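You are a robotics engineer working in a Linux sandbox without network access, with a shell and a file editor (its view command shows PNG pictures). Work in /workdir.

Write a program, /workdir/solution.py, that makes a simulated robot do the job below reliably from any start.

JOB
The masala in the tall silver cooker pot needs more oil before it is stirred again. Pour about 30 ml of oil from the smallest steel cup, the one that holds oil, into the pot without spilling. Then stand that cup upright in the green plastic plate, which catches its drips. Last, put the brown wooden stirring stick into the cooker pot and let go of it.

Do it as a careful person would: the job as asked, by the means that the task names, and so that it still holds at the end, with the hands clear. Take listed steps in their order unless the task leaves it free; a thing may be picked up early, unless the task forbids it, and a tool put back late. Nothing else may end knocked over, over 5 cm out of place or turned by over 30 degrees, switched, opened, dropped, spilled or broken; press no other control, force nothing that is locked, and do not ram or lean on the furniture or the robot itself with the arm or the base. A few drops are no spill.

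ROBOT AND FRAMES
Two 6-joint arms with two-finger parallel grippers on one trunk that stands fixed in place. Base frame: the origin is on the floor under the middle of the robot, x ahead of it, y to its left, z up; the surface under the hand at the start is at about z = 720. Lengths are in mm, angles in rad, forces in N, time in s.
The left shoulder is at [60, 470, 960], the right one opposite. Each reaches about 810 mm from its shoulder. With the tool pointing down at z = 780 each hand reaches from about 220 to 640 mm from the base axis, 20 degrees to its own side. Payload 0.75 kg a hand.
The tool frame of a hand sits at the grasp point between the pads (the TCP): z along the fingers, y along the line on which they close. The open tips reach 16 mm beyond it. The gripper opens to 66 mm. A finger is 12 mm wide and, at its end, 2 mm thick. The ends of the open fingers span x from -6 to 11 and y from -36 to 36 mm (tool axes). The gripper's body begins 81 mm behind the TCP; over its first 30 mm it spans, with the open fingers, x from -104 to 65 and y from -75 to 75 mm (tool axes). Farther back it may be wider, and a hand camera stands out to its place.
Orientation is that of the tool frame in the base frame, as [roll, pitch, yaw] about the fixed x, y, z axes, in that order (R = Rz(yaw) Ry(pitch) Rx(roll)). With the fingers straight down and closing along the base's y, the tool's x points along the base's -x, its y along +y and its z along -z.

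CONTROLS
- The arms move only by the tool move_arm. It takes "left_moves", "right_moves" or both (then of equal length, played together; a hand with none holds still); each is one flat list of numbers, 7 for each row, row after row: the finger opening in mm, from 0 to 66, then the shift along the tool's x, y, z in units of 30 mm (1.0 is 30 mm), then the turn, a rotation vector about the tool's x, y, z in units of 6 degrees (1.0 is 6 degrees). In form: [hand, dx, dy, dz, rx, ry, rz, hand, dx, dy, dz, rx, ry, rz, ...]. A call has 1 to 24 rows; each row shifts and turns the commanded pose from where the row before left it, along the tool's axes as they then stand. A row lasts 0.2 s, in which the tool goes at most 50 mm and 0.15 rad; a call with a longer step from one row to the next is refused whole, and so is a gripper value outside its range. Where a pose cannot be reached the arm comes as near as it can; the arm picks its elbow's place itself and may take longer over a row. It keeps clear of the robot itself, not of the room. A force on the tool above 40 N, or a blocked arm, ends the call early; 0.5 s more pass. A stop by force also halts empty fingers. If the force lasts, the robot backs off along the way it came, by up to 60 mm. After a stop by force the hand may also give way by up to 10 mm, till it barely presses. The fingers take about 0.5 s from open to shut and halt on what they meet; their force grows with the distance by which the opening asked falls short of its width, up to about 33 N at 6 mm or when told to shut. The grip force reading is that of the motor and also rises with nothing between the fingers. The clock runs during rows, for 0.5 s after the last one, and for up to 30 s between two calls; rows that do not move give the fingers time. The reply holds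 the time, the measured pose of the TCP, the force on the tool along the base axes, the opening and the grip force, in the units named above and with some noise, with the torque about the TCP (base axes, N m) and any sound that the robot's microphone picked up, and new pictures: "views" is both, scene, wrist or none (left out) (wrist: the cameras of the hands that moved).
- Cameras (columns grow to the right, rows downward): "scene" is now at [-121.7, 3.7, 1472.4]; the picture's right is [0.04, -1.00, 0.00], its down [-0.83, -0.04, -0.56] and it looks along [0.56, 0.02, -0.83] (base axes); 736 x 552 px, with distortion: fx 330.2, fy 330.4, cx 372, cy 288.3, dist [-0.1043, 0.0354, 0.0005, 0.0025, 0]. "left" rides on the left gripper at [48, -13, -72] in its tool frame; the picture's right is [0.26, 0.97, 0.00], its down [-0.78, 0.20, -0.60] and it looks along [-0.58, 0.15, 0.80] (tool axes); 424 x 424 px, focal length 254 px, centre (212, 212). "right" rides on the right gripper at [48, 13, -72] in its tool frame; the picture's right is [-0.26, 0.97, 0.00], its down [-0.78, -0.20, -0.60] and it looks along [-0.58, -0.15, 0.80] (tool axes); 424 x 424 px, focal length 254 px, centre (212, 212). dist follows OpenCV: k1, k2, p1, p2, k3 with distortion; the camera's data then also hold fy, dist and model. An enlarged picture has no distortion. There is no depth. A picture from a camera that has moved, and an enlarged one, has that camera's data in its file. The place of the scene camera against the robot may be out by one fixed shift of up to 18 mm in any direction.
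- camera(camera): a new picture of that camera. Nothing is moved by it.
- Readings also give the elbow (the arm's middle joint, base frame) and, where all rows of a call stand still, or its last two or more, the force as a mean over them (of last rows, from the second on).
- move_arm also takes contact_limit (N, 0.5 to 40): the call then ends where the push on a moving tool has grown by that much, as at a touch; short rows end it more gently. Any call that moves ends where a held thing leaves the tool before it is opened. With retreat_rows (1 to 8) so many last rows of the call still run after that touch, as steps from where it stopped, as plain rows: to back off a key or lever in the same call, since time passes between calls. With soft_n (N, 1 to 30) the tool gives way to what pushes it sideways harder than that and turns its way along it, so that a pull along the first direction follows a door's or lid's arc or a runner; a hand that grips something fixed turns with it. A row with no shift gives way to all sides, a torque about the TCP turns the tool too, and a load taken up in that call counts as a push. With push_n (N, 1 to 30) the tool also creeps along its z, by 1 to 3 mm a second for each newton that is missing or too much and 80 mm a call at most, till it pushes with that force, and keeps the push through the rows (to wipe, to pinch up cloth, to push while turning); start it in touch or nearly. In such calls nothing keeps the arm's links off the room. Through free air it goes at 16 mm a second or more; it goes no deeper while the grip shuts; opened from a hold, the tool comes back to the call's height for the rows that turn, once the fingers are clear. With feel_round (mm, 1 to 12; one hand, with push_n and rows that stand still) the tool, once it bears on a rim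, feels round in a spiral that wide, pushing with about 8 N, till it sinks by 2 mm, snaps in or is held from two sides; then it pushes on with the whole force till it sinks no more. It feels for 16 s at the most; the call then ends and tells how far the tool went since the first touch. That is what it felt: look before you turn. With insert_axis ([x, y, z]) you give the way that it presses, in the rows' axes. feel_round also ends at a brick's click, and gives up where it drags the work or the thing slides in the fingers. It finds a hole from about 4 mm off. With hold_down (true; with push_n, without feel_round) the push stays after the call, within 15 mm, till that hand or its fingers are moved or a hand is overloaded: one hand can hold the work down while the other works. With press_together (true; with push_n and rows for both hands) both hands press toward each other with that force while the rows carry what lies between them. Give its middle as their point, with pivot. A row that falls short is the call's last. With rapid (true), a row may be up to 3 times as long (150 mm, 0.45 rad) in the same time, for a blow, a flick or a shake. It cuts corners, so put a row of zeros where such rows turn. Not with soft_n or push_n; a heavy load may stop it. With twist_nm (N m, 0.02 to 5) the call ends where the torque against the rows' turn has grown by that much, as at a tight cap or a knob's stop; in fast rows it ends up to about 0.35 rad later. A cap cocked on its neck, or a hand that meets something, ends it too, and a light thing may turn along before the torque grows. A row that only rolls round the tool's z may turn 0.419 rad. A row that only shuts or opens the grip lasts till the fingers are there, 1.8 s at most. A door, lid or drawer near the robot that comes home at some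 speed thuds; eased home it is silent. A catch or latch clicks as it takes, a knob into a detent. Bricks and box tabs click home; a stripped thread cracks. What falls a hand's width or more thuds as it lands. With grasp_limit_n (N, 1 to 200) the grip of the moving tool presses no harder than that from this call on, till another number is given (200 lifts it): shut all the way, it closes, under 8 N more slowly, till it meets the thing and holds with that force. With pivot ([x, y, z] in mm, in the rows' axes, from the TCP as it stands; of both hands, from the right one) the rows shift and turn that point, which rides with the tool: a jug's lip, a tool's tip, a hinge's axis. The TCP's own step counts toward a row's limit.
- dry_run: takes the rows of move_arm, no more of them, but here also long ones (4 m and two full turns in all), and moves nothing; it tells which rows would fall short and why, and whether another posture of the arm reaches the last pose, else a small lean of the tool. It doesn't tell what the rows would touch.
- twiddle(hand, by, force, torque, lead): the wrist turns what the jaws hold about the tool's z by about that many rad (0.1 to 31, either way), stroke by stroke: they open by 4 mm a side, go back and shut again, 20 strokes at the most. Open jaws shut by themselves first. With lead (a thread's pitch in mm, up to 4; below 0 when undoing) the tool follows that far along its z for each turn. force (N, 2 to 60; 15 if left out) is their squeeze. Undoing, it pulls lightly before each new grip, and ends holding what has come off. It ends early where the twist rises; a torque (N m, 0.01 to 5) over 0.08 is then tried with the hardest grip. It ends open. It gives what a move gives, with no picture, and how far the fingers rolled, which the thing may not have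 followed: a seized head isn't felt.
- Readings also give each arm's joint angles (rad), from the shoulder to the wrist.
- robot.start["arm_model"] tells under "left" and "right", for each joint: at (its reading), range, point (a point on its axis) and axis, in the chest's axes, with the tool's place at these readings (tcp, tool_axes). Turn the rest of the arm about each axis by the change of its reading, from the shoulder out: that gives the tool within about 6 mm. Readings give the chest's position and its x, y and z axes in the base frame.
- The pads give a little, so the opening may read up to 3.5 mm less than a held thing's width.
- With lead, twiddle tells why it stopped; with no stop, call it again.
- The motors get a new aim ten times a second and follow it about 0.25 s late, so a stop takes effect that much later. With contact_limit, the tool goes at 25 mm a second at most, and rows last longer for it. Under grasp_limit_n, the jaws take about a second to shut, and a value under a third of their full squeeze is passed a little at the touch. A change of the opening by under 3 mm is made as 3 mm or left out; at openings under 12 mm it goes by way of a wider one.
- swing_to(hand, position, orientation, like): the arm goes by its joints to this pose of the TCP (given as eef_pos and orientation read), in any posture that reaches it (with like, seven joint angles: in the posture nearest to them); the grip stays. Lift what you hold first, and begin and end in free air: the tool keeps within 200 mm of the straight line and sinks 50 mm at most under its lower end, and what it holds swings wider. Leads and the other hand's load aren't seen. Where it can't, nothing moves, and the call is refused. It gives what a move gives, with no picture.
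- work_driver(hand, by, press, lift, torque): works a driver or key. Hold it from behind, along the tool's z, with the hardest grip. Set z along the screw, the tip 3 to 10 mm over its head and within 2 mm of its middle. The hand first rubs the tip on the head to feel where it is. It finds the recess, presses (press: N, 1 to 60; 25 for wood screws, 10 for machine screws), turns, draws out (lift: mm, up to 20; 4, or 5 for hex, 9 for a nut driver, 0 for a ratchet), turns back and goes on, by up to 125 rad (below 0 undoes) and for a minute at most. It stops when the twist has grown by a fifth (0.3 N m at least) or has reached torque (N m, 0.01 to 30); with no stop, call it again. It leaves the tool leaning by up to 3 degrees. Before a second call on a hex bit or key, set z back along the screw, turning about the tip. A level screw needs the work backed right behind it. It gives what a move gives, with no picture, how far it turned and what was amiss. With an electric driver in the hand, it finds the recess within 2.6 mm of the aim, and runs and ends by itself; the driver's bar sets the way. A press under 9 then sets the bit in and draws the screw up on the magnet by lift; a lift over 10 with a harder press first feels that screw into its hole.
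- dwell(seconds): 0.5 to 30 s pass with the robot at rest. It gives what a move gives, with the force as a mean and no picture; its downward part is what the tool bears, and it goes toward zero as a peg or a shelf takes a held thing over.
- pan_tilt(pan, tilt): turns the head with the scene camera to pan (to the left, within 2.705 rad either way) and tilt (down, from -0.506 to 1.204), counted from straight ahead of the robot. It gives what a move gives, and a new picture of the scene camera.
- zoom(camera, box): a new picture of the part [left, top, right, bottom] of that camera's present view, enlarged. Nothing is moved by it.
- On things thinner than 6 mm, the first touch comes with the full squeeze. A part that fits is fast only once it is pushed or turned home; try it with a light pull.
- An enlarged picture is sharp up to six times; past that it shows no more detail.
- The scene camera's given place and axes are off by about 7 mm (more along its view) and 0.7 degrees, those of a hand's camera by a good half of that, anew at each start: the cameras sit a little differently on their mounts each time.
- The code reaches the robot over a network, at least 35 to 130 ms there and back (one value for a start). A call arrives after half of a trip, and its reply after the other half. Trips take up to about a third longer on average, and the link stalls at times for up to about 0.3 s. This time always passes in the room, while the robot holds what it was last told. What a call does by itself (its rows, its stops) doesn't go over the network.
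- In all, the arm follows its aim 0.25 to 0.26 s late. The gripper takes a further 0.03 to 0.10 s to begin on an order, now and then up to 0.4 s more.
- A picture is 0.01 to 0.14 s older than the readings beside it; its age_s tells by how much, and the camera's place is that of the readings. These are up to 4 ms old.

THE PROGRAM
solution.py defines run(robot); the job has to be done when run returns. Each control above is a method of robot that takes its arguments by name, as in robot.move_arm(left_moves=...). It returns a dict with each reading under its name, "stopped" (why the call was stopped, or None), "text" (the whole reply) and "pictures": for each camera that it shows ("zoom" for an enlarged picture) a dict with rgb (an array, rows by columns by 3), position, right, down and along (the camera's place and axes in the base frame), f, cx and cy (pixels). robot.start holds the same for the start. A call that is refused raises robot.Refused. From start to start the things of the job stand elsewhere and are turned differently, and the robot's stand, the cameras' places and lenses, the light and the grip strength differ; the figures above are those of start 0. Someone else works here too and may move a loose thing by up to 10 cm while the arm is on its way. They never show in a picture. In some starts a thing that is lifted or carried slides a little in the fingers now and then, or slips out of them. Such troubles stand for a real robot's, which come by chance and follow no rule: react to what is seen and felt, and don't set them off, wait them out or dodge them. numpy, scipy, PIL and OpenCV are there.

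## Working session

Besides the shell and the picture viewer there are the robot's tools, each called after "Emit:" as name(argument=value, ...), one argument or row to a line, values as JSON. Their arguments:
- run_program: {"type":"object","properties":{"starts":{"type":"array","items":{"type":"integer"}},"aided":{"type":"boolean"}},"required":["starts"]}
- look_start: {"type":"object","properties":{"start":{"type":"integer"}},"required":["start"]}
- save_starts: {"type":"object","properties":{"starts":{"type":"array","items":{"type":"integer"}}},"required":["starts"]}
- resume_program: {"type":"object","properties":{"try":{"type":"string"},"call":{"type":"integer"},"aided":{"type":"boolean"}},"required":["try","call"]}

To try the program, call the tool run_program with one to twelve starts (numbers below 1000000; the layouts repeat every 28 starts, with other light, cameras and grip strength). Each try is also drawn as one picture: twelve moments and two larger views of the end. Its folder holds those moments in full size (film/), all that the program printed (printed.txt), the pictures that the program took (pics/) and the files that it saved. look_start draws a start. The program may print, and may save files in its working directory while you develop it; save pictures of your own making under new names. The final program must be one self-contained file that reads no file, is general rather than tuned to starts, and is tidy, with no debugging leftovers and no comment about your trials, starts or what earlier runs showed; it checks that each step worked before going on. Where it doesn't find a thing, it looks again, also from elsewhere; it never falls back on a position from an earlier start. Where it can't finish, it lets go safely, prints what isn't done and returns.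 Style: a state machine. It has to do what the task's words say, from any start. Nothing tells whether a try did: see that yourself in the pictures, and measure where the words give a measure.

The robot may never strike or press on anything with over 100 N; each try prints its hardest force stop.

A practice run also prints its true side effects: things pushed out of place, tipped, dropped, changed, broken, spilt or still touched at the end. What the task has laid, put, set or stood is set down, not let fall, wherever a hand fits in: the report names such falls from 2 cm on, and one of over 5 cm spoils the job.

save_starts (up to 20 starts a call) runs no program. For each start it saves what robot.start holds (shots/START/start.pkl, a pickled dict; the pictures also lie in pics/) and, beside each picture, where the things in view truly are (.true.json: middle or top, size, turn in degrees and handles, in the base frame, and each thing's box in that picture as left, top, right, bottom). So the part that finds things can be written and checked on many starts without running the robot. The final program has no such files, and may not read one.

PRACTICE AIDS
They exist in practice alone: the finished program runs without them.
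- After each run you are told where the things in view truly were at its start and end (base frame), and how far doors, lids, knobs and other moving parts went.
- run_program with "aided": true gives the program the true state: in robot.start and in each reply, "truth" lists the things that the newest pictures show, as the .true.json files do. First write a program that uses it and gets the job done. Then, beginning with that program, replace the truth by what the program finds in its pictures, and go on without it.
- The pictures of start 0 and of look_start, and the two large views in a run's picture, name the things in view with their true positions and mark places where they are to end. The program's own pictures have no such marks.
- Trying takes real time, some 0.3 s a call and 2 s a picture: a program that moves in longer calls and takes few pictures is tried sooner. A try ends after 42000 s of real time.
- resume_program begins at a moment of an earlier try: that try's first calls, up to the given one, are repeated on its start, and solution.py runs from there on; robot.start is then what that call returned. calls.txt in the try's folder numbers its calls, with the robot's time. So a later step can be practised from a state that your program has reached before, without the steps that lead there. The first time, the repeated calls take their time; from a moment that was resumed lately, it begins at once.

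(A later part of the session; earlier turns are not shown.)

```bash
cd /workdir && cat src/i_job.py
```

```text
# ------------------------------------------------------------------ the job

DOSE, SHORTFALL = 30.0, 1.7
HELD_WIDTH = {CUP: (44.0, 60.0), STICK: (7.0, 28.0)}
SQUEEZE = {CUP: 12.0, STICK: 200.0}
STICK_OPEN = 42.0
MOST_VISITS = 7


class State(Enum):
    SURVEY = auto()
    TAKE_CUP = auto()
    POUR = auto()
    PLACE_CUP = auto()
    CHECK_CUP = auto()
    LOOK_IN_POT = auto()
    TAKE_STICK = auto()
    SHIFT_STICK = auto()
    PLACE_STICK = auto()
    RECOVER = auto()
    GIVE_UP = auto()
    DONE = auto()


def apart(a, b):
    return norm((a.p - b.p)[:2])


class Job:
    """The state machine: each state is the method of its name, which gives the next state or raises a Setback."""

    def __init__(self, robot):
        self.robot = robot
        self.left, self.right = Arm(robot, "left"), Arm(robot, "right")
        self.scene = Scene(robot)
        self.places = {}            # where the scene camera last saw each thing
        self.held = None            # the thing in a hand
        self.in_hand = None         # its pose in the tool frame
        self.first_hold = None      # that pose when it was taken
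        self.taken_at = None        # the hand's pose when it was taken
        self.poured = 0.0
        self.tilt_error = rad(0.5)  # by how much the cup tips more than the readings say
        self.dosed = self.cup_placed = self.pot_sighted = self.stick_handled = self.stick_placed = False

    def run(self):
        state, visits = State.SURVEY, Counter()
        while state is not State.DONE:
            visits[state] += 1
            if visits[state] > MOST_VISITS * (2 if state in (State.SURVEY, State.RECOVER) else 1):
                state = State.GIVE_UP
            log("=====", state.name, max(self.left.reply["clock"], self.right.reply["clock"]))  #DBG
            try:
                state = getattr(self, state.name.lower())()
            except (Setback, self.robot.Refused) as trouble:
                print(f"{state.name}: {trouble}")
                state = State.DONE if state is State.GIVE_UP else State.RECOVER
        self.report()

    def next_step(self):
        if not self.cup_placed:
            return State.TAKE_CUP if self.held is not CUP else State.PLACE_CUP if self.dosed else State.POUR
        if not self.stick_placed:
            return State.PLACE_STICK if self.held else State.TAKE_STICK if self.pot_sighted else State.LOOK_IN_POT
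        return State.DONE

    def report(self):
        print(f"Poured about {self.poured:.1f} ml of oil into the pot.")
        steps = ((self.poured > 0.85 * DOSE, "the oil is not all poured"),
                 (self.cup_placed, "the cup is not in the plate"), (self.stick_placed, "the stick is not in the pot"))
        missing = [words for done, words in steps if not done]
        print("Not done: " + "; ".join(missing) + "." if missing else "The job is done.")

    # Finding things

    def arm_for(self, kind):
        return self.left if kind is STICK else self.right

    def locate(self, kind, hidden=0.2):
        """Where a thing is now: near its last place, else anywhere in the scene, else as a free hand sees it."""
        arm = self.arm_for(kind)
        pose = kind in self.places and self.scene.find_near(kind, self.places[kind], hidden=hidden)
        pose = pose or self.scene.find(kind, lambda point: point[0] > 150 and norm((point - arm.shoulder)[:2]) < 780)
        pose = pose or self.sweep(kind, self.left if self.held is CUP else self.right if self.held else arm)
        log("locate", kind.name, pose.p, tru(self, kind))  #DBG
        self.places[kind] = pose
        return pose

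    def sweep(self, kind, arm):
        """Search the counter with a hand camera."""
        arm.rise()
        for azimuth in (58, 30, 0):
            target = arm.shoulder * [1, 1, 0] + 460 * level(arm.sign * rad(azimuth)) + TABLE * UP
            arm.travel(arm.viewpoint(target, 440))
            pose = find_in(arm.look(), kind, target, 240, SCALES, hidden=0.3)
            if pose:
                break
        arm.park()
        if not pose:
            raise Setback(f"the {kind.name} is not to be seen")
        return pose

    def surroundings(self):
        return [(kind, self.places[kind].shifted(self.right.offset)) for kind in (POT, PLATE)]

    # Holding things

    def holding(self):
        least, most = HELD_WIDTH[self.held]
        return least < self.arm_for(self.held).opening < most

    def check_hold(self):
        if not self.holding():
            raise Setback(f"the {self.held.name} is not between the fingers")

    def close_on(self, kind, in_hand):
        arm = self.arm_for(kind)
        self.held, self.in_hand, self.first_hold, self.taken_at = kind, in_hand, in_hand, arm.pose
        arm.grip(0, rows=8, squeeze=SQUEEZE[kind])
        log("closed", arm.opening)  #DBG
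        self.check_hold()

    def let_go(self, opening):
        arm, self.held = self.arm_for(self.held), None
        arm.grip(opening, rows=5)

    def hand_for(self, pose):
        """The hand's pose that puts the held thing at a pose."""
        return pose @ self.in_hand.inverse()

    # General states

    def survey(self):
        for arm in (self.left, self.right):
            if not self.held or arm is not self.arm_for(self.held):
                arm.park()
        self.scene.overview()
        for kind in (POT,) if self.cup_placed else (POT, PLATE):
            self.locate(kind)
        return self.next_step()

    def recover(self):
        """Draw the hands back from the work, keeping what is still held."""
        if self.held and not self.holding():
            self.let_go(FULL_OPEN if self.held is CUP else STICK_OPEN)
        if self.held is CUP:
            self.carry(Pose([*(self.taken_at @ self.in_hand).p[:2], CARRY_HEIGHT], self.taken_at.R @ CUP_GRIP.R.T))
        elif self.held is STICK:
            self.left.rise()
            self.carry_stick(self.left.raised(self.taken_at, CLEAR_HEIGHT))
        for arm in (self.left, self.right):
            if arm.pose.p[2] < CLEAR_HEIGHT - 50:
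                arm.back_out(70)
        return State.SURVEY

    def give_up(self):
        """Put what is held back where it was taken, and draw the hands clear."""
        if self.held:
            arm = self.arm_for(self.held)
            if self.holding():
                arm.rise()
                arm.move(arm.raised(self.taken_at, CLEAR_HEIGHT), self.taken_at.shifted(25 * UP), step=20)
                arm.touch_down(self.taken_at, 55)
            self.let_go(FULL_OPEN)
            arm.back_out(70)
        self.left.park()
        self.right.park()
        return State.DONE

    # The cup

    def take_cup(self):
        arm = self.right
        cup = self.locate(CUP).shifted(self.right.offset)
        arm.grip(FULL_OPEN, rows=1)
        for _ in range(3):
            heading = plan_cup_heading(arm, cup, self.surroundings())
            above = cup_grip(cup, heading, *CUP_APPROACH[0])
            arm.travel(arm.raised(above, CLEAR_HEIGHT))
            arm.move(above)
            expected, view = cup, arm.look()
            cup = find_in(view, CUP, expected.p, 130, SCALES, hidden=0.3)
            if not cup:
                raise Setback("the cup is not under the hand")
            cup = self.see_standing_cup(view, cup)
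            if apart(cup, expected) < 45:
                break
            self.locate(CUP, hidden=0.4)
        if apart(cup, self.places[CUP]) < 45:
            self.right.offset = (cup.p - self.places[CUP].p) * [1, 1, 0]
        for stage in CUP_APPROACH[1:]:
            for _ in range(3):
                arm.settle(cup_grip(cup, heading, *stage), (4.0, 2.0, 4.0), about_z(heading), step=15)
                expected, cup = cup, self.see_standing_cup(arm.look(), cup)
                if apart(cup, expected) > 20:
                    raise Setback("the cup has moved")
                miss = abs((arm.pose.p - cup_grip(cup, heading, *stage).p) @ about_z(heading))
                log("stage", stage, "miss", miss, "lean", deg(turn_vector(arm.lean)), arm.reply["right_force"])  #DBG
                if stage[1] > 60 or np.all(miss < [5.5, 3.0, 5.5]):
                    break
            else:
                if np.any(miss > [8.0, 5.0, 8.0]):
                    raise Setback("the hand does not line up with the cup")
        self.close_on(CUP, arm.pose.inverse() @ Pose(cup.p, about_z(heading)))
        self.see_held_cup()
        arm.move(arm.pose.shifted(30 * UP), step=8)
        self.see_held_cup()
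        arm.move(arm.raised(arm.pose, CARRY_HEIGHT + CUP_GRIP.p[2]), step=18)
        self.see_held_cup()
        return self.next_step()

    def see_standing_cup(self, view, guess):
        cup, shares = max((CUP.fit(view, guess, reaches) for reaches in ((22, 12, 6, 2.5), (8, 4, 2.5))),
                          key=lambda result: result[1].sum())
        log("standing cup", cup.p, shares, tru(self, CUP))  #DBG
        if shares[:2].mean() < 0.3 or angle_between(cup.axis, UP) > rad(14):
            raise Setback("the cup is not seen standing where it was")
        return self.right.set_upright(cup) if shares.min() > 0.35 else Pose(cup.p)

    def see_held_cup(self):
        """Check the hold, and follow the cup if it has slid in the fingers; gives the picture and the cup in it."""
        self.check_hold()
        view = self.right.look()
        cup, shares = CUP.fit(view, self.right.pose @ self.in_hand, reaches=(10, 5, 2.5))
        if shares[:2].mean() < 0.55:
            guesses = [self.right.pose.shifted(-sunk * UP) @ Pose([0, 0, 0], about_y(rad(swung))) @ self.in_hand
                       for sunk, swung in product((0, 7, 14), (-12, 0, 12))]
            cup, shares = max([(cup, shares)] + [CUP.fit(view, guess, (24, 12, 6, 2.5)) for guess in guesses],
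                              key=lambda result: result[1].sum())
        in_hand = self.right.pose.inverse() @ cup
        shift, angle = self.in_hand.gap(in_hand)
        log("held cup", shares, "moved", shift, deg(angle), "open", self.right.opening, (CUP_GRIP @ in_hand).p, deg(turn_vector((CUP_GRIP @ in_hand).R)))  #DBG
        if shares[:2].mean() < 0.3:
            raise Setback("the cup is not seen in the hand")
        if shift > 1.5 or angle > rad(1.2):
            self.in_hand = in_hand
        return view, cup

    def gauge(self, level_hand=False):
        """Millilitres in the upright cup, or None if too little is left to be read."""
        self.right.wait(2.0)
        volume, vertical, share = read_oil(*self.see_held_cup())
        log("gauge", volume, share, deg(angle_between(vertical, UP)), tru(self, CUP), (self.right.pose @ self.in_hand).p)  #DBG
        if share < 0.5:
            return None
        if level_hand:
            self.right.set_vertical(vertical)
        return volume

    def carry(self, goal):
        """Bring the cup upright to a pose, high enough to pass the pot."""
        arm = self.right
        cup = arm.pose @ self.in_hand
        stations = [self.hand_for(Pose(cup.p, shortest_turn(cup.axis, UP) @ cup.R)), self.hand_for(goal)]
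        if apart(cup, goal) > 25:
            stations[1:1] = [arm.raised(pose, pose.p[2] + max(CARRY_HEIGHT - at.p[2], 0))
                             for pose, at in zip(stations, (cup, goal))]
        arm.move(*stations, step=20, swing=0.06)
        self.see_held_cup()

    def bring_over(self, kind, plan):
        """Bring the cup over a thing, by the scene camera's sight of both; plan gives (cup's pose, details)."""
        place = self.locate(kind, hidden=0.45).shifted(self.right.offset)
        for _ in range(4):
            goal, details = plan(place)
            self.carry(goal)
            self.right.settle(self.hand_for(goal), within=6.0, step=15)
            cup = self.right.pose @ self.in_hand
            seen = self.scene.find_near(CUP, Pose(cup.p - self.right.offset), span=40, hidden=0.5)
            if seen:
                self.right.offset = (cup.p - seen.p) * [1, 1, 0]
            aimed_at, place = place, self.locate(kind, hidden=0.6).shifted(self.right.offset)
            log("over", kind.name, "offset", self.right.offset, bool(seen), apart(place, aimed_at))  #DBG
            if apart(place, aimed_at) < 10:
                return place, details
        raise Setback(f"the cup does not come to rest over the {kind.name}")

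    def pour(self):
        """Tip the cup in passes, gauging the oil between them: the first falls short, and tells the true tilt."""
        def plan(pot):
            tipping = plan_tipping(self.right, pot, rad(85))
            return tipping.cup(0), tipping

        _, tipping = self.bring_over(POT, plan)
        before = self.gauge(level_hand=True)
        if before is None:
            raise Setback("no oil is seen in the cup")
        for attempt in range(6):
            wanted = DOSE - self.poured
            if attempt == 0 and wanted > 12:
                wanted = min(wanted - 8, max(before - 12, wanted / 2))
            tilt = tilt_keeping(before - wanted) if before > wanted + 1 else rad(95)
            reached = self.tip(tipping, tilt - self.tilt_error)
            after = self.gauge()
            if after is None:
                after = min(oil_kept(min(reached + self.tilt_error, rad(89))), before)
            elif after < before - 1:
                self.tilt_error = tilt_keeping(after) - reached
            else:
                self.tilt_error = min(self.tilt_error, tilt_keeping(before) - reached) - rad(1)
            self.poured, before = self.poured + before - after, after
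            log("PASS", attempt, "tilt", deg(tilt), "reached", deg(reached), "error", deg(self.tilt_error), "left", after, "poured", self.poured)  #DBG
            if self.poured > DOSE - SHORTFALL or after < 1:
                self.dosed = True
                return self.next_step()
            _, tipping = self.bring_over(POT, plan) if self.pot_has_moved() else (None, tipping)
        raise Setback("the oil does not run")

    def pot_has_moved(self):
        before = self.places[POT]
        return apart(self.locate(POT, hidden=0.6), before) > 10

    def tip(self, tipping, tilt):
        """Tip the cup, let the oil run, and right it; gives the tilt that was read."""
        def sweep(start, end, swing):
            self.right.move(*[self.hand_for(tipping.cup(t)) for t in np.linspace(start, end, 9)[1:]], swing=swing)

        near = max(tilt - rad(16), tilt / 2)
        sweep(0, near, 0.08)
        self.see_held_cup()
        sweep(near, tilt, 0.035)
        self.right.wait(5.0)
        self.see_held_cup()
        reached = angle_between((self.right.pose @ self.in_hand).axis, UP)
        log("tipped", tru(self, CUP), (self.right.pose @ self.in_hand).p)  #DBG
        sweep(tilt, 0, 0.08)
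        self.right.settle(self.hand_for(tipping.cup(0)), within=6.0, step=15)
        return reached

    def place_cup(self):
        def plan(plate):
            heading = plan_cup_heading(self.right, plate.shifted(PLATE_FLOOR * UP), self.surroundings())
            return Pose(plate.p + 75 * UP, about_z(heading)), heading

        arm = self.right
        plate, heading = self.bring_over(PLATE, plan)
        self.gauge(level_hand=True)
        standing = self.hand_for(Pose(plate.p + PLATE_FLOOR * UP, about_z(heading)))
        arm.settle(standing.shifted(22 * UP), (3.0, 3.0, 8.0), step=12)
        arm.touch_down(standing, 55)
        self.check_hold()
        cup = arm.pose @ self.in_hand
        log("set down", cup.p, deg(angle_between(cup.axis, UP)), tru(self, CUP))  #DBG
        if cup.p[2] > TABLE + PLATE.height + 5:
            raise Setback("the cup rests on something above the plate's floor")
        self.let_go(FULL_OPEN)
        arm.back_out(70)
        self.places[CUP] = Pose([*(cup.p - self.right.offset)[:2], TABLE])
        return State.CHECK_CUP

    def check_cup(self):
        self.right.park()
        self.cup_placed = apart(self.locate(CUP), self.locate(PLATE)) < PLATE.bore - 20
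        return self.next_step()

    # The stick

    def look_in_pot(self):
        """Sight the pot with the camera of the empty left hand, and see whether the stick has got into it."""
        arm, expected = self.left, self.locate(POT, hidden=0.5)
        arm.grip(FULL_OPEN, rows=1)
        arm.rise()
        arm.travel(arm.viewpoint(expected.p + (POT.height - 20) * UP, 310), step=30)
        view = arm.look()
        pot = find_in(view, POT, expected.p, 60, SCALES, hidden=0.4)
        if not pot:
            raise Setback("the pot is not under the hand")
        pot, shares = POT.fit(view, pot, reaches=(10, 5, 2.5))
        pot = arm.set_upright(pot)
        log("pot", pot.p, shares, "lean", deg(turn_vector(arm.lean)), tru(self, POT))  #DBG
        view.pose, arm.offset = arm.pose @ arm.mount, pot.p - expected.p
        keep("pot%06.1f" % arm.reply["clock"], view, pot=pot.p)  #DBG
        self.stick_placed = STICK.is_in_pot(view, pot) and self.stick_handled
        arm.park()
        self.pot_sighted = not self.pot_has_moved()
        return self.next_step()

    def take_stick(self):
        arm, pot, stick = self.left, self.locate(POT), self.locate(STICK)
        if apart(Pose(self.scene.wide.at_height(stick.p, TABLE + POT.height)), pot) < POT.bore:
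            self.pot_sighted = False
            raise Setback("the stick is seen through the pot's mouth")
        grip = plan_stick_grip(arm, stick, pot)
        if grip is None:
            return State.SHIFT_STICK
        self.grasp_stick(stick, grip)
        arm.move(arm.pose.shifted(35 * UP), step=8)
        arm.back_out(80)
        arm.rise()
        return self.next_step()

    def shift_stick(self):
        """Take the stick where there is room for the hand, and lay it farther from the pot."""
        arm, stick = self.left, self.places[STICK]
        self.grasp_stick(stick, best_of(stick_grips(arm, stick, self.places[POT], (-70, -85, -55, 85)), "shift the stick"))
        aside = self.taken_at.shifted([0, 90, 0])
        for pose in (self.taken_at, aside):
            arm.settle(pose.shifted(22 * UP), 6.0, step=12)
        arm.touch_down(aside, 50)
        self.let_go(STICK_OPEN)
        arm.back_out(80)
        return State.SURVEY

    def grasp_stick(self, expected, grip):
        arm = self.left
        arm.grip(FULL_OPEN, rows=1)
        arm.travel(arm.viewpoint(expected.p, 340))
        stick = find_in(arm.look(), STICK, expected.p, 60, SCALES[::2], hidden=0.3)
        if not stick or stick.gap(expected)[1] > rad(22):
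            raise Setback("the stick is not where it was")
        arm.asked = STICK_OPEN
        pose = stick_grip(stick, *grip)
        arm.travel(arm.raised(pose.shifted(-STICK_APPROACH[0] * pose.axis), CLEAR_HEIGHT - 20))
        for distance in STICK_APPROACH:
            arm.settle(pose.shifted(-distance * pose.axis), 5.0, step=20)
            stick = self.see_lying_stick(stick, grip[0])
            pose = stick_grip(stick, *grip)
        arm.settle(pose.shifted(12 * UP), (3.0, 3.0, 8.0), stick.R, step=10)
        arm.touch_down(pose, 45)
        stick = self.see_lying_stick(stick, grip[0])
        miss = (stick_grip(stick, *grip).p - arm.pose.p) @ stick.R
        log("touched; miss", miss, arm.pose.p, "grip", grip[0], deg(grip[1]), deg(grip[2]), grip[3])  #DBG
        if np.any(abs(miss) > [14, 11, 7]):
            raise Setback("the fingers are not round the stick's handle")
        self.stick_handled, self.pot_sighted = True, False
        self.close_on(STICK, stick_grip(stick, *grip).inverse() @ stick @ Pose([miss[0], 0, 0]))
        if not self.see_held_stick():
            self.let_go(STICK_OPEN)
            raise Setback("the stick is not seen between the fingers")
        self.first_hold = swung(self.first_hold, self.swing())

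    def see_lying_stick(self, guess, along):
        """The stick's flat pose, fitted so that it is right at the place where it is to be taken."""
        view = self.left.look()
        guesses = [guess @ Pose([lengthwise, aside, 0]) for lengthwise, aside in product((0, -14, 14), (0, -14, 14))]
        stick, share = max((STICK.fit(view, pose, STICK.LOOSE, (24, 12, 6, 2.5), along) for pose in guesses),
                           key=lambda fit: fit[1])
        place, R = stick.to_outer([along, 0, 0]), about_z(azimuth_of(stick.R[:, 0]))
        log("lying stick", place, deg(azimuth_of(stick.R[:, 0])), "pitch", deg(np.arcsin(stick.R[2, 0])), share, tru(self, STICK))  #DBG
        keep("lying%06.1f" % self.left.reply["clock"], view, sp=stick.p, sR=stick.R, hp=self.left.pose.p, hR=self.left.pose.R, opening=self.left.opening)  #DBG
        if share < 0.35 or norm(place - guess.to_outer([along, 0, 0])) > 40 or abs(place[2] - STICK.lying) > 28:
            raise Setback("the stick is not seen lying where it was")
        return Pose(place - along * R[:, 0], R)

    def see_held_stick(self):
        """Check the hold, and follow the stick if it has slid or swung in the fingers; gives whether it is seen."""
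        self.check_hold()
        view = View(self.left.look().picture, self.left.mount)
        stick, share = STICK.find_in_hand(view, self.first_hold)
        keep("held%06.1f" % self.left.reply["clock"], view, sp=stick.p, sR=stick.R, hp=self.left.pose.p, hR=self.left.pose.R, opening=self.left.opening)  #DBG
        if share > 0.55:
            self.in_hand = stick
        log("held stick", share, stick.to_inner(FINGERTIPS), "swing", deg(self.swing()), "world", (self.left.pose @ stick).p, deg(np.arcsin((self.left.pose @ stick).R[2, 0])), self.left.opening, tru(self, STICK))  #DBG
        return share > 0.55

    def swing(self):
        """How far the held stick's blade has swung down since it was taken."""
        return -turn_vector(self.first_hold.R.T @ self.in_hand.R)[1]

    def carry_stick(self, hand):
        self.see_held_stick()
        self.left.travel(hand, step=25, load=self.in_hand.to_outer(STICK.outline))
        self.see_held_stick()

    def place_stick(self):
        def at_rest():
            return swung(self.in_hand, -max(self.swing(), 0))

        arm = self.left
        pot = self.locate(POT, hidden=0.5).shifted(arm.offset)
        self.see_held_stick()
        *entry, rest = plan_entry(arm, pot, self.in_hand, at_rest())
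        self.carry_stick(self.hand_for(entry[0]))
        arm.settle(self.hand_for(entry[0]), 5.0, step=15)
        if self.pot_has_moved():
            raise Setback("the pot has moved")
        rim, shares = POT.fit(arm.look(), pot, reaches=(20, 10, 5, 2.5), lean=rad(0.3), slack=1.0)
        trusted = shares[2] > 0.08 and apart(rim, pot) < 22 and angle_between(rim.axis, UP) < rad(2.5)
        correction = 0.7 * (rim.p - pot.p) * [1, 1, 0] * trusted
        log("entry", pot.p, rim.p, deg(angle_between(rim.axis, UP)), shares, correction)  #DBG
        for pose in entry[1:]:
            self.see_held_stick()
            arm.settle(self.hand_for(pose.shifted(correction)), (4.0, 4.0, 6.0), step=15, swing=0.06)
        self.see_held_stick()
        arm.settle(rest.shifted(correction) @ at_rest().inverse(), (5.0, 5.0, 4.0), step=10, swing=0.06)
        self.see_held_stick()  #DBG
        log("release", tru(self, STICK), tru(self, POT), arm.reply["left_force"])  #DBG
        self.check_hold()
        self.let_go(STICK_OPEN)
        arm.move(arm.pose.shifted(-40 * arm.pose.axis + 80 * UP), step=15)
        return self.next_step()


def run(robot):
    Job(robot).run()
```

```bash
cd /workdir && cat src/a_geometry.py src/b_pictures.py src/c_round.py
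```

```text
"""Pour a measure of oil into the cooker pot, stand the cup in the plate, and put the stick into the pot.

The right arm handles the cup and the left arm the stick. Things are found with the scene camera and
approached with the hand cameras; the oil is gauged by its level in the cup. Units are mm, rad and ml.
"""

from collections import Counter
from enum import Enum, auto
from itertools import product

import cv2
import numpy as np
from scipy.ndimage import gaussian_filter, map_coordinates
from scipy.optimize import brentq, least_squares
from scipy.spatial.transform import Rotation

rad, deg, norm = np.radians, np.degrees, np.linalg.norm
UP = np.array([0.0, 0.0, 1.0])
TABLE = 720.0


# ------------------------------------------------------------------ geometry

def turn(vector):
    return Rotation.from_rotvec(vector).as_matrix()


def turn_vector(matrix):
    return Rotation.from_matrix(matrix).as_rotvec()


def about_x(angle):
    c, s = np.cos(angle), np.sin(angle)
    return np.array([[1, 0, 0], [0, c, -s], [0, s, c]])


def about_y(angle):
    c, s = np.cos(angle), np.sin(angle)
    return np.array([[c, 0, s], [0, 1, 0], [-s, 0, c]])


def about_z(angle):
    c, s = np.cos(angle), np.sin(angle)
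    return np.array([[c, -s, 0], [s, c, 0], [0, 0, 1]])


def unit(vector):
    return vector / norm(vector, axis=-1, keepdims=True)


def level(azimuth):
    """The horizontal unit vector of an azimuth."""
    return np.array([np.cos(azimuth), np.sin(azimuth), 0.0])


def azimuth_of(vector):
    return np.arctan2(vector[1], vector[0])


def angle_between(a, b):
    return np.arctan2(norm(np.cross(a, b)), a @ b)


def shortest_turn(a, b):
    """The smallest rotation that takes direction a to direction b."""
    axis = np.cross(a, b)
    return turn(axis / (norm(axis) + 1e-12) * angle_between(a, b))


def aim(heading, dip, roll=0.0):
    """Tool axes with the fingers toward heading and dip below the horizon; roll pi puts the camera on top."""
    return about_z(heading) @ about_y(np.pi / 2 + dip) @ about_z(roll)


class Pose:
    """A rigid frame: origin p and axes R (columns)."""

    def __init__(self, p, R=np.eye(3)):
        self.p, self.R = np.array(p, float), np.array(R, float)

    def __matmul__(self, other):
        return Pose(self.p + self.R @ other.p, self.R @ other.R)

    def inverse(self):
        return Pose(-self.R.T @ self.p, self.R.T)

    def to_outer(self, points):
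        return np.asarray(points) @ self.R.T + self.p

    def to_inner(self, points):
        return (np.asarray(points) - self.p) @ self.R

    def shifted(self, vector):
        return Pose(self.p + vector, self.R)

    def toward(self, other, share):
        swing = turn_vector(self.R.T @ other.R)
        return Pose(self.p + share * (other.p - self.p), self.R @ turn(share * swing))

    def gap(self, other):
        return norm(other.p - self.p), norm(turn_vector(self.R.T @ other.R))

    @property
    def axis(self):
        return self.R[:, 2]


# ------------------------------------------------------------------ pictures

def camera_pose(picture):
    axes = np.stack([picture["right"], picture["down"], picture["along"]], 1)
    return Pose(picture["position"], Rotation.from_matrix(axes).as_matrix())


class View:
    """A picture together with the pose of its camera."""

    def __init__(self, picture, pose=None):
        self.picture = picture
        self.pose = pose or camera_pose(picture)
        self.rgb = np.asarray(picture["rgb"], np.float32)
        self.size = np.array(self.rgb.shape[1::-1])
        self.focal = np.array([picture["f"], picture.get("fy", picture["f"])])
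        self.centre = np.array([picture["cx"], picture["cy"]]) - 0.5
        self.dist = picture.get("dist")
        self.channels = {}

    def project(self, points):
        local = self.pose.to_inner(points)
        flat = np.clip(local[..., :2] / np.maximum(local[..., 2:], 1e-3), -3, 3)
        if self.dist is not None:
            k1, k2, p1, p2, k3 = self.dist
            x, y = flat[..., 0], flat[..., 1]
            r2 = x * x + y * y
            gain = 1 + r2 * (k1 + r2 * (k2 + r2 * k3))
            flat = np.stack([x * gain + 2 * p1 * x * y + p2 * (r2 + 2 * x * x),
                             y * gain + 2 * p2 * x * y + p1 * (r2 + 2 * y * y)], -1)
        return flat * self.focal + self.centre

    def rays(self, pixels):
        flat = (np.asarray(pixels, float) - self.centre) / self.focal
        if self.dist is not None:
            flat = cv2.undistortPoints(flat.reshape(-1, 1, 2), np.eye(3), np.array(self.dist)).reshape(flat.shape)
        return np.concatenate([flat, np.ones_like(flat[..., :1])], -1) @ self.pose.R.T

    def on_plane(self, pixels, point, normal=UP):
        rays = self.rays(pixels)
        return self.pose.p + rays * (((point - self.pose.p) @ normal) / (rays @ normal))[..., None]

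    def at_height(self, point, height):
        """Where the line of sight through a point meets a level."""
        return self.pose.p + (point - self.pose.p) * (height - self.pose.p[2]) / (point[2] - self.pose.p[2])

    def shows(self, pixels, border=3):
        return np.all((pixels >= border) & (pixels <= self.size - 1 - border), -1)

    def channel(self, name):
        """One smoothed measure of the picture, scaled so that a clear edge is a step of some tenths."""
        if name not in self.channels:
            red, green, blue = np.moveaxis(gaussian_filter(self.rgb, (0.9, 0.9, 0)), -1, 0)
            grey = (red + green + blue) / 3
            self.channels[name] = {
                "light": lambda: np.log(grey + 25),
                "dark": lambda: -np.log(grey + 25),
                "yellow": lambda: ((red + green) / 2 - blue) / 100,
                "green": lambda: (green - (red + blue) / 2) / 100,
                "olive": lambda: 2 * (green - red) / (grey + 15),
                "red": lambda: (red - green) / 60,
                "brown": lambda: np.clip(10 * np.minimum(red - 1.12 * green, green - 0.92 * blue) / (grey + 20), 0, 1),
            }[name]()
        return self.channels[name]

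    def sample(self, name, pixels):
        return map_coordinates(self.channel(name), [pixels[..., 1], pixels[..., 0]], order=1, mode="nearest")

    def edges(self, name, pixels, normals, reach, least=0.015):
        """Along each normal, the steepest fall of a channel within reach: its pixel, and whether there is one."""
        steps = np.arange(-reach - 0.5, reach + 0.6, 0.5)
        values = self.sample(name, pixels[:, None] + normals[:, None] * steps[:, None])
        fall = values[:, :-2] - values[:, 2:]
        best = np.argmax(fall, 1)
        inner = np.clip(best, 1, fall.shape[1] - 2)
        before, peak, after = (fall[np.arange(len(fall)), inner + k] for k in (-1, 0, 1))
        offset = steps[inner + 1] + 0.25 * np.clip((after - before) / (2 * peak - before - after + 1e-9), -1, 1)
        found = pixels + normals * offset[:, None]
        return found, (best == inner) & (peak > least) & self.shows(found)

    def top_view(self, image, middle, span, cell):
        """The image laid onto the level plane through middle, with the plane's point for each cell."""
        steps = np.arange(-span, span + cell / 2, cell)
        points = middle + np.stack([*np.meshgrid(steps, steps), np.zeros((len(steps),) * 2)], -1)
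        pixels = self.project(points).astype(np.float32)
        flat = cv2.remap(image.astype(np.float32), pixels, None, cv2.INTER_LINEAR, borderMode=cv2.BORDER_REPLICATE)
        return flat, points, self.shows(pixels, 1)


# ------------------------------------------------------------------ round things

def circle(radius, height, count=90):
    angles = np.linspace(0, 2 * np.pi, count, endpoint=False)
    return np.stack([radius * np.cos(angles), radius * np.sin(angles), height + 0 * angles], 1)


def outward(pixels):
    """Outward normals of a closed convex curve in a picture."""
    along = unit(np.roll(pixels, -1, 0) - np.roll(pixels, 1, 0) + 1e-9)
    normals = np.stack([along[:, 1], -along[:, 0]], 1)
    return normals * np.sign(np.sum(normals * (pixels - pixels.mean(0))))


class Round:
    """A thing turned about an upright axis, known by the circular edges it shows.

    rings holds (radius, height, channel, inside): the channel falls outward across that edge,
    and an edge that lies inside is seen only through the mouth (radius, height).
    least holds the share of each ring that a good picture shows. Within the bore there is free room,
    and berth is the distance that a hand likes to keep.
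    """

    def __init__(self, name, radius, height, bore, berth, rings, least, mouth=None):
        self.name, self.radius, self.height, self.bore, self.berth = name, radius, height, bore, berth
        self.rings, self.least, self.mouth = rings, least, mouth

    def distance(self, pose, points):
        """How far points are from the wall of the upright thing, at least."""
        local = points - pose.p
        radius = norm(local[..., :2], axis=-1)
        return np.maximum(np.maximum(radius - self.radius, self.bore - radius), local[..., 2] - self.height)

    def seen_through_mouth(self, eye, points):
        radius, height = self.mouth
        share = (height - eye[2]) / (points[:, 2:] - eye[2])
        return norm((eye + share * (points - eye))[:, :2], axis=1) < radius - 0.5

    def search(self, view, near, span, scales=(1.0,), count=3):
        """The likeliest upright places within span of near, as (score, pose)."""
        rings = [ring for ring in self.rings if not ring[3]]
        cell = self.radius / 24
        middle = np.array([near[0], near[1], near[2] + self.height])
        slopes = {}
        for name in {ring[2] for ring in rings}:
            flat, points, shown = view.top_view(view.channel(name), middle, span + 1.3 * self.radius, cell)
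            slope = np.array(np.gradient(gaussian_filter(flat, 0.7))[::-1])
            slopes[name] = (slope / (norm(slope, axis=0) + 0.02) * shown).astype(np.float32)
        best, best_scale = np.full(points.shape[:2], -1.0), np.ones(points.shape[:2])
        half = int(26 * max(scales)) + 2
        grid = np.array(np.meshgrid(*[np.arange(-half, half + 1.0)] * 2))
        reach = norm(grid, axis=0) + 1e-6
        for scale in scales:
            score = 0
            for radius, _, name, _ in rings:
                band = np.exp(-0.5 * ((reach - radius * scale / cell) / 0.6) ** 2)
                for slope, kernel in zip(slopes[name], -grid / reach * band / band.sum() / len(rings)):
                    score = score + cv2.filter2D(slope, -1, kernel, borderType=cv2.BORDER_CONSTANT)
            best_scale[score > best] = scale
            best = np.maximum(best, score)
        best[norm(points - middle, axis=-1) > span] = -1
        found = []
        for _ in range(count):
            index = np.unravel_index(np.argmax(best), best.shape)
            top = view.pose.p + (points[index] - view.pose.p) / best_scale[index]
            found.append((best[index], Pose(top - self.height * UP)))
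            best[norm(points - points[index], axis=-1) < 0.6 * self.radius] = -1
        return found

    def fit(self, view, pose, reaches=(8, 4, 2.5), lean=rad(6), slack=30.0):
        """Fit the pose to the picture's edges; lean and slack say how far its axis and height are trusted.

        An inside ring may seem larger or smaller, as it does under oil.
        Gives the pose and, for each ring, the share of it that was found.
        """
        first, x = pose, np.zeros(6)
        points = np.vstack([circle(radius, height) for radius, height, _, _ in self.rings])
        inside = np.repeat([ring[3] for ring in self.rings], len(points) // len(self.rings))

        def moved(x):
            R = turn(first.R @ [x[3], x[4], 0]) @ first.R
            return Pose(first.p + x[:3] + self.height * (first.axis - R[:, 2]), R)

        def outline(x):
            return view.project(moved(x).to_outer(points + np.outer(inside, x[5] * UP)))

        for reach in reaches:
            parts = []
            for ring, pixels in zip(self.rings, np.split(outline(x), len(self.rings))):
                normals = outward(pixels)
                parts.append((normals, *view.edges(ring[2], pixels, normals, reach)))
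            normals, found, good = (np.concatenate(part) for part in zip(*parts))
            if inside.any():
                good &= ~inside | self.seen_through_mouth(moved(x).to_inner(view.pose.p), points)

            def misses(x):
                return np.sum((outline(x) - found) * normals, 1)

            def doubts(x):
                return 0.3 * np.r_[x[3:5] / lean, x[:3] @ first.axis / slack, x[5] / 3]

            x = least_squares(lambda x: np.r_[misses(x)[good], doubts(x)], x, loss="cauchy", f_scale=reach / 6,
                              x_scale=[1, 1, 3, 0.03, 0.03, 3], max_nfev=25).x
        return moved(x), (good & (abs(misses(x)) < 1.0)).reshape(len(self.rings), -1).mean(1)

    def recognise(self, view, guess, hidden=0.0):
        """The thing's place at the height of the guess, if it is seen near it; that share of it may be hidden."""
        pose, shares = self.fit(view, guess, reaches=(10, 5, 2.5), lean=rad(3))
        log(self.name, "recognise", pose.p, deg(angle_between(pose.axis, UP)), shares)  #DBG
        upright = angle_between(pose.axis, UP) < rad(14) and abs(pose.p - guess.p)[2] < 70
        if not upright or np.any(shares < np.multiply(self.least, 1 - hidden)):
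            return None
        return Pose(view.at_height(pose.to_outer(self.height * UP), guess.p[2] + self.height) - self.height * UP)


CUP = Round("oil cup", 33.0, 62.0, bore=-33.0, berth=25.0, mouth=(28.96, 59.4), least=(0.7, 0.55, 0.0),
            rings=[(33.0, 62.0, "light", False), (28.96, 59.4, "dark", False), (22.44, 7.0, "yellow", True)])
POT = Round("cooker pot", 112.0, 135.0, bore=93.0, berth=25.0, mouth=(97.2, 134.0), least=(0.2, 0.2, 0.55, 0.0),
            rings=[(112.0, 135.0, "light", False), (107.5, 135.0, "light", False), (97.2, 134.0, "dark", False),
                   (92.2, 8.0, "light", True)])
PLATE = Round("green plate", 80.0, 19.0, bore=50.0, berth=14.0, least=(0.6,), rings=[(80.0, 18.0, "green", False)])
POT_FLOOR, PLATE_FLOOR = 7.0, 3.0
```

```bash
cd /workdir && cat src/d_stick.py src/e_oil.py src/g_scene.py src/z_debug.py
```

```text
# ------------------------------------------------------------------ the stick

FINGERTIPS = np.array([3.0, 0.0, 13.0])


def swung(in_hand, angle):
    """The stick's pose in the tool frame after its blade has swung down by an angle about the fingertips."""
    return Pose(FINGERTIPS, turn(-angle * in_hand.R[:, 1])) @ Pose(-FINGERTIPS) @ in_hand


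class Stick:
    """The wooden stick. Its frame lies in its middle, x toward the handle's end, z up when it lies flat."""

    name, radius, height = "stirring stick", 100.0, 9.0
    lying = TABLE + height / 2
    FLAT, LOOSE, HELD = (40, 40, 30, 1e-3, 1e-3, 0.3), (30, 30, 4, 0.01, 0.02, 0.3), (10, 0.3, 0.3, 1e-3, 0.1, 0.004)

    def __init__(self):
        x, across = np.linspace(-95, 95, 64), np.linspace(-0.25, 0.25, 8)
        sides = [np.stack([x, side * self.width(x) / 2, 0 * x], 1) for side in (-1, 1)]
        ends = [np.stack([0 * across + end, across * self.width(end), 0 * across], 1) for end in (-99.5, 99.5)]
        self.outline = np.vstack(sides + ends)
        self.facing = np.repeat([[0, -1, 0], [0, 1, 0], [-1, 0, 0], [1, 0, 0]], [len(p) for p in sides + ends], 0)

    @staticmethod
    def width(x):
        return np.interp(x, [-100, -50, -8, 100], [24, 24, 13, 16])

    def search(self, view, near, span, scales=(1.0,), count=3):
        """The likeliest flat poses within span of near, as (score, pose)."""
        cell = 2.5
        middle = np.array([near[0], near[1], self.lying])
        flat, points, shown = view.top_view(view.channel("brown"), middle, span + 130, cell)
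        x, y = np.meshgrid(*[np.arange(-48, 49) * cell] * 2)
        best = np.full(flat.shape, -1.0)
        shape = np.zeros(flat.shape + (2,))
        for scale, yaw in product(scales, rad(np.arange(0, 360, 4))):
            along, across = (x * np.cos(yaw) + y * np.sin(yaw)) / scale, (y * np.cos(yaw) - x * np.sin(yaw)) / scale
            outside = np.maximum(abs(along) - self.radius, abs(across) - self.width(along) / 2 - 2)
            body, border = outside < 0, (outside > 1) & (outside < 9)
            kernel = body / body.sum() - border / border.sum()
            score = cv2.filter2D(flat * shown, -1, kernel, borderType=cv2.BORDER_CONSTANT)
            shape[score > best] = scale, yaw
            best = np.maximum(best, score)
        best[norm(points - middle, axis=-1) > span] = -1
        found = []
        for _ in range(count):
            index = np.unravel_index(np.argmax(best), best.shape)
            scale, yaw = shape[index]
            found.append((best[index], Pose(view.pose.p + (points[index] - view.pose.p) / scale, about_z(yaw))))
            best[norm(points - points[index], axis=-1) < self.radius] = -1
        return found

    def silhouette(self, eye):
        """The outline's points, moved round the rounded edges to where they are seen from the eye."""
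        grazing = unit(np.cross(np.cross(self.facing, UP), eye - self.outline))
        grazing *= np.sign(np.sum(grazing * self.facing, 1))[:, None]
        return self.outline + 4.0 * (grazing - self.facing), grazing

    def fit(self, view, pose, slack, reaches=(8, 4, 2.5), along=0.0, free=True):
        """Fit the outline, where it is free, to the picture. Gives the pose and the share found of what is in view.

        slack says how far the pose may shift along its axes and turn about them at a place along the stick.
        """
        points, _ = self.silhouette(pose.to_inner(view.pose.p))
        x = np.zeros(6)

        def moved(x):
            return pose @ Pose(x[:3] + [along, 0, 0], turn(x[3:])) @ Pose([-along, 0, 0])

        def seen(x, shift=0):
            return view.project(moved(x).to_outer(points + shift))

        for reach in reaches:
            points, outside = self.silhouette(moved(x).to_inner(view.pose.p))
            pixels = seen(x)
            normals = unit(seen(x, np.cross(self.facing, UP)) - pixels + 1e-9)[:, ::-1] * [1, -1]
            normals *= np.sign(np.sum(normals * (seen(x, outside) - pixels), 1))[:, None]
            found, good = view.edges("red", pixels, normals, reach, least=0.03)
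            good &= free

            def misses(x):
                return np.sum((seen(x) - found) * normals, 1)

            x = least_squares(lambda x: np.r_[misses(x)[good], x / slack], x, loss="soft_l1", f_scale=reach / 5,
                              x_scale=slack, max_nfev=25).x
        return moved(x), np.sum(good & (abs(misses(x)) < 1.5)) / max(np.sum(view.shows(seen(x)) & free), 30)

    def find_in_hand(self, view, taken):
        """Find the stick between the fingers, where it may have slid and swung since it was taken.

        All poses are in the tool frame. Gives the pose and the share found of its outline.
        """
        ends = self.facing[:, 0] != 0

        def free(pose):
            behind_finger = ((self.facing @ pose.R[1]) * view.pose.p[1] > 0.5) & (pose.to_outer(self.outline)[:, 0] < 12)
            return ~behind_finger

        def likeness(pose):
            points, outside = self.silhouette(pose.to_inner(view.pose.p))
            inner, outer = (view.project(pose.to_outer(points + k * outside)) for k in (-1.8, 1.8))
            step = np.clip(view.sample("red", inner) - view.sample("red", outer), -0.3, 0.3)
            shown = free(pose) & view.shows(outer)
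            return sum(step[shown & part].sum() / max(np.sum(shown & part), 8) for part in (ends, ~ends))

        guess = max((swung(taken, rad(angle)) @ Pose([slide, 0, 0])
                     for angle, slide in product(range(-20, 72, 2), range(-26, 16, 2))), key=likeness)
        return self.fit(view, guess, self.HELD, (6, 3), guess.to_inner(FINGERTIPS)[0], free(guess))

    def recognise(self, view, guess, hidden=0.0):
        """The stick's pose on the counter, if it lies near the guess either way round; that share may be hidden."""
        pose, share = max((self.fit(view, Pose(guess.p, guess.R @ about_z(half)), self.FLAT) for half in (0, np.pi)),
                          key=lambda result: result[1])
        log("stick recognise", pose.p, deg(azimuth_of(pose.R[:, 0])), share)  #DBG
        if share < 0.8 * (1 - hidden) or abs(pose.p[2] - self.lying) > 70:
            return None
        return Pose(view.at_height(pose.p, self.lying), about_z(azimuth_of(pose.R[:, 0])))

    def in_pot(self, pot, azimuth, pitch, back=0.0, up=0.0):
        """The pose with the blade on the pot's floor and the handle raised toward azimuth, shifted back and up."""
        height = POT_FLOOR + self.radius * np.sin(pitch) + self.height / 2 * np.cos(pitch)
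        return Pose(pot.p + back * level(azimuth) + (height + up) * UP, about_z(azimuth) @ about_y(-pitch))

    def is_in_pot(self, view, pot):
        """Whether a band of the stick's colour and length is seen leaning in the pot."""
        spine = np.outer(np.linspace(-90, 90, 30), [1, 0, 0])
        flank = np.outer(self.width(spine[:, 0]) / 2 + 7, [0, 1, 0])

        def likeness(pose):
            middle, left, right = (view.sample("red", view.project(pose.to_outer(spine + k * flank))) for k in (0, -1, 1))
            return np.clip(middle - np.maximum(left, right), -0.3, 0.3).mean()

        best = max(likeness(self.in_pot(pot, rad(azimuth), rad(pitch), back).shifted(aside * level(rad(azimuth + 90))))
                   for azimuth, (pitch, back), aside in product(range(0, 360, 4), ((24, 0), (32, 8), (48, 40)),
                                                                range(-30, 31, 10)))
        log("stick in pot", float(best))  #DBG
        return best > 0.16


STICK = Stick()


# ------------------------------------------------------------------ oil

CUP_FLOOR, MENISCUS = 1.2, 1.3


def cup_wall(height):
    """The cup's inner radius."""
    return 26.35 + 0.076 * (height - 27.5)


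def oil_below(surface, tilt=0.0):
    """Millilitres in the cup under a plane that meets its axis at that height, the cup being tilted."""
    heights = np.arange(CUP_FLOOR + 0.05, CUP.mouth[1], 0.1)
    radius = cup_wall(heights) + 0.2
    edge = np.clip((heights - surface) / (np.tan(tilt) + 1e-6) / radius, -1, 1)
    return np.sum(radius ** 2 * (np.arccos(edge) - edge * np.sqrt(1 - edge ** 2))) * 0.1 / 1000


def oil_kept(tilt):
    """Millilitres that stay in the cup at a tilt."""
    radius, height = CUP.mouth
    return oil_below(height - radius * np.tan(tilt) + 1.4 / np.cos(tilt), tilt)


def tilt_keeping(volume):
    """The tilt at which that many millilitres stay in the cup."""
    low, high = rad(5), rad(88)
    volume = np.clip(volume, oil_kept(high) + 0.01, oil_kept(low) - 0.01)
    return brentq(lambda tilt: oil_kept(tilt) - volume, low, high)


def read_oil(view, cup):
    """From the ring where the oil meets the upright cup's wall: millilitres, the true vertical, the share found."""
    angles = np.linspace(0, 2 * np.pi, 120, endpoint=False)
    around = np.stack([np.cos(angles), np.sin(angles)], 1)

    def wall_points(heights):
        return np.concatenate([around * cup_wall(heights)[..., None], heights[..., None]], -1)

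    def ring(x):
        return wall_points(x[0] + around @ x[1:] * cup_wall(x[0]))

    heights = np.arange(0, 52, 0.5)
    pixels = view.project(cup.to_outer(wall_points(np.outer(heights, np.ones(len(angles))))))
    normals = outward(pixels[len(heights) // 2])
    inner, outer = (view.sample("olive", pixels + k * normals) for k in (-1.2, 1.2))
    fall = np.clip(inner - outer, -0.1, 0.1)
    expected = (cup.R.T @ UP)[:2] * -1
    best_score, x = -np.inf, None
    for slope in np.stack(np.meshgrid(*[np.arange(-0.12, 0.121, 0.02)] * 2), -1).reshape(-1, 2) + expected:
        rows = np.arange(len(heights))[:, None] + np.rint(around @ slope * 26 / 0.5).astype(int)
        score = fall[np.clip(rows, 0, len(heights) - 1), np.arange(len(angles))].mean(1)
        if score.max() > best_score:
            best_score, x = score.max(), np.r_[heights[score.argmax()], slope]
    for reach in (3, 2):
        found, good = view.edges("olive", view.project(cup.to_outer(ring(x))), normals, reach, least=0.012)
        good &= CUP.seen_through_mouth(cup.to_inner(view.pose.p), ring(x))

        def misses(x):
            return np.sum((view.project(cup.to_outer(ring(x))) - found) * normals, 1)

        x = least_squares(lambda x: np.r_[misses(x)[good], x[1:] - expected], x,
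                          loss="cauchy", f_scale=0.5, x_scale=[1, 0.04, 0.04]).x
    share = np.mean(good & (abs(misses(x)) < 1))
    return oil_below(x[0] - MENISCUS), cup.R @ unit(np.r_[-x[1:], 1]), share


# ------------------------------------------------------------------ the scene camera

COUNTER, COUNTER_SPAN = np.array([400.0, 0.0, TABLE]), 750.0
SCALES = np.arange(0.84, 1.2, 0.04)


class Scene:
    """The scene camera. Its places are all off by much the same amount, so they are best used as differences."""

    def __init__(self, robot):
        self.robot = robot
        self.pan, self.wide = None, None

    def overview(self, pan=0.0):
        if pan == self.pan:
            reply = self.robot.camera(camera="scene")
        else:
            reply = self.robot.pan_tilt(pan=pan, tilt=0.95)
        self.pan, self.wide = pan, View(reply["pictures"]["scene"])
        return self.wide

    def close_up(self, point, radius):
        """An enlarged picture of a ball round the point, or None if that is out of view."""
        pixel = self.wide.project(point)
        if not self.wide.shows(pixel):
            return None
        half = max(radius * self.wide.focal[0] / self.wide.pose.to_inner(point)[2], 46) * np.array([4 / 3, 1])
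        half = np.minimum(half, self.wide.size / 2)
        pixel = np.clip(pixel, half, self.wide.size - half)
        box = [int(value) for value in (*(pixel - half), *(pixel + half))]
        return View(self.robot.zoom(camera="scene", box=box)["pictures"]["zoom"])

    def find_near(self, kind, place, span=130.0, hidden=0.0):
        """The thing's pose if it is within span of a place, else None."""
        view = self.close_up(place.p + 0.5 * kind.height * UP, span + kind.radius)
        return view and find_in(view, kind, place.p, span, hidden=hidden)

    def find(self, kind, reachable):
        """Search the whole counter, turning the head if need be."""
        for pan in (0.0, 0.45, -0.45):
            for score, guess in kind.search(self.overview(pan), COUNTER, COUNTER_SPAN, count=6):
                if score > 0.2 and reachable(guess.p):
                    pose = self.find_near(kind, guess, span=50.0, hidden=0.25 if pan else 0.0)
                    if pose:
                        return pose
        return None


def find_in(view, kind, near, span, scales=(1.0,), hidden=0.0):
    """The pose of a thing that a picture shows within span of near, else None."""
    for score, guess in kind.search(view, near, span, scales, count=2):
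        pose = kind.recognise(view, guess, hidden) if score > 0.12 else None
        if pose:
            return pose
    return None




import pickle
np.set_printoptions(precision=1, suppress=True, linewidth=220)
def log(*a):
    print(*[("%.2f" % x) if isinstance(x, float) else (np.array2string(x, precision=2) if isinstance(x, np.ndarray) and abs(x).max() <= 1 else x) for x in a])
def keep(name, view, **extra):
    pickle.dump(dict(picture=view.picture, p=view.pose.p, R=view.pose.R, **extra), open(name + '.pkl', 'wb'))
def tru(job, kind):
    r = max((job.left.reply, job.right.reply), key=lambda r: r["clock"])
    for t in r.get("truth") or []:
        if kind.name.split()[0] in t["name"] and kind.name.split()[1] in t["name"]:
            return "TRUE %s yaw %s tilt %s z %s" % (t["centre"], t["yaw"], t["tilt"], t["foot_top_z"])
    return ""

_TRACK = {}
_LOG = []
def _track(robot):
    class Spy:
        Refused = robot.Refused
        start = robot.start
        def __getattr__(self, name): return getattr(robot, name)
        def move_arm(self, **kw):
            r = robot.move_arm(**kw)
            for side in ("left", "right"):
                if side + "_moves" in kw:
                    _LOG.append(dict(side=side, rows=np.reshape(kw[side + "_moves"], (-1, 7)), opts={k: v for k, v in kw.items() if "moves" not in k},
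                                     r={k: v for k, v in r.items() if k not in ("pictures", "text")}))
            return r
    return Spy()
_run = run
def run(robot):
    try:
        _run(_track(robot))
    finally:
        pickle.dump(dict(start={k: v for k, v in robot.start.items() if k != "pictures"}, log=_LOG), open("moves.pkl", "wb"))
```

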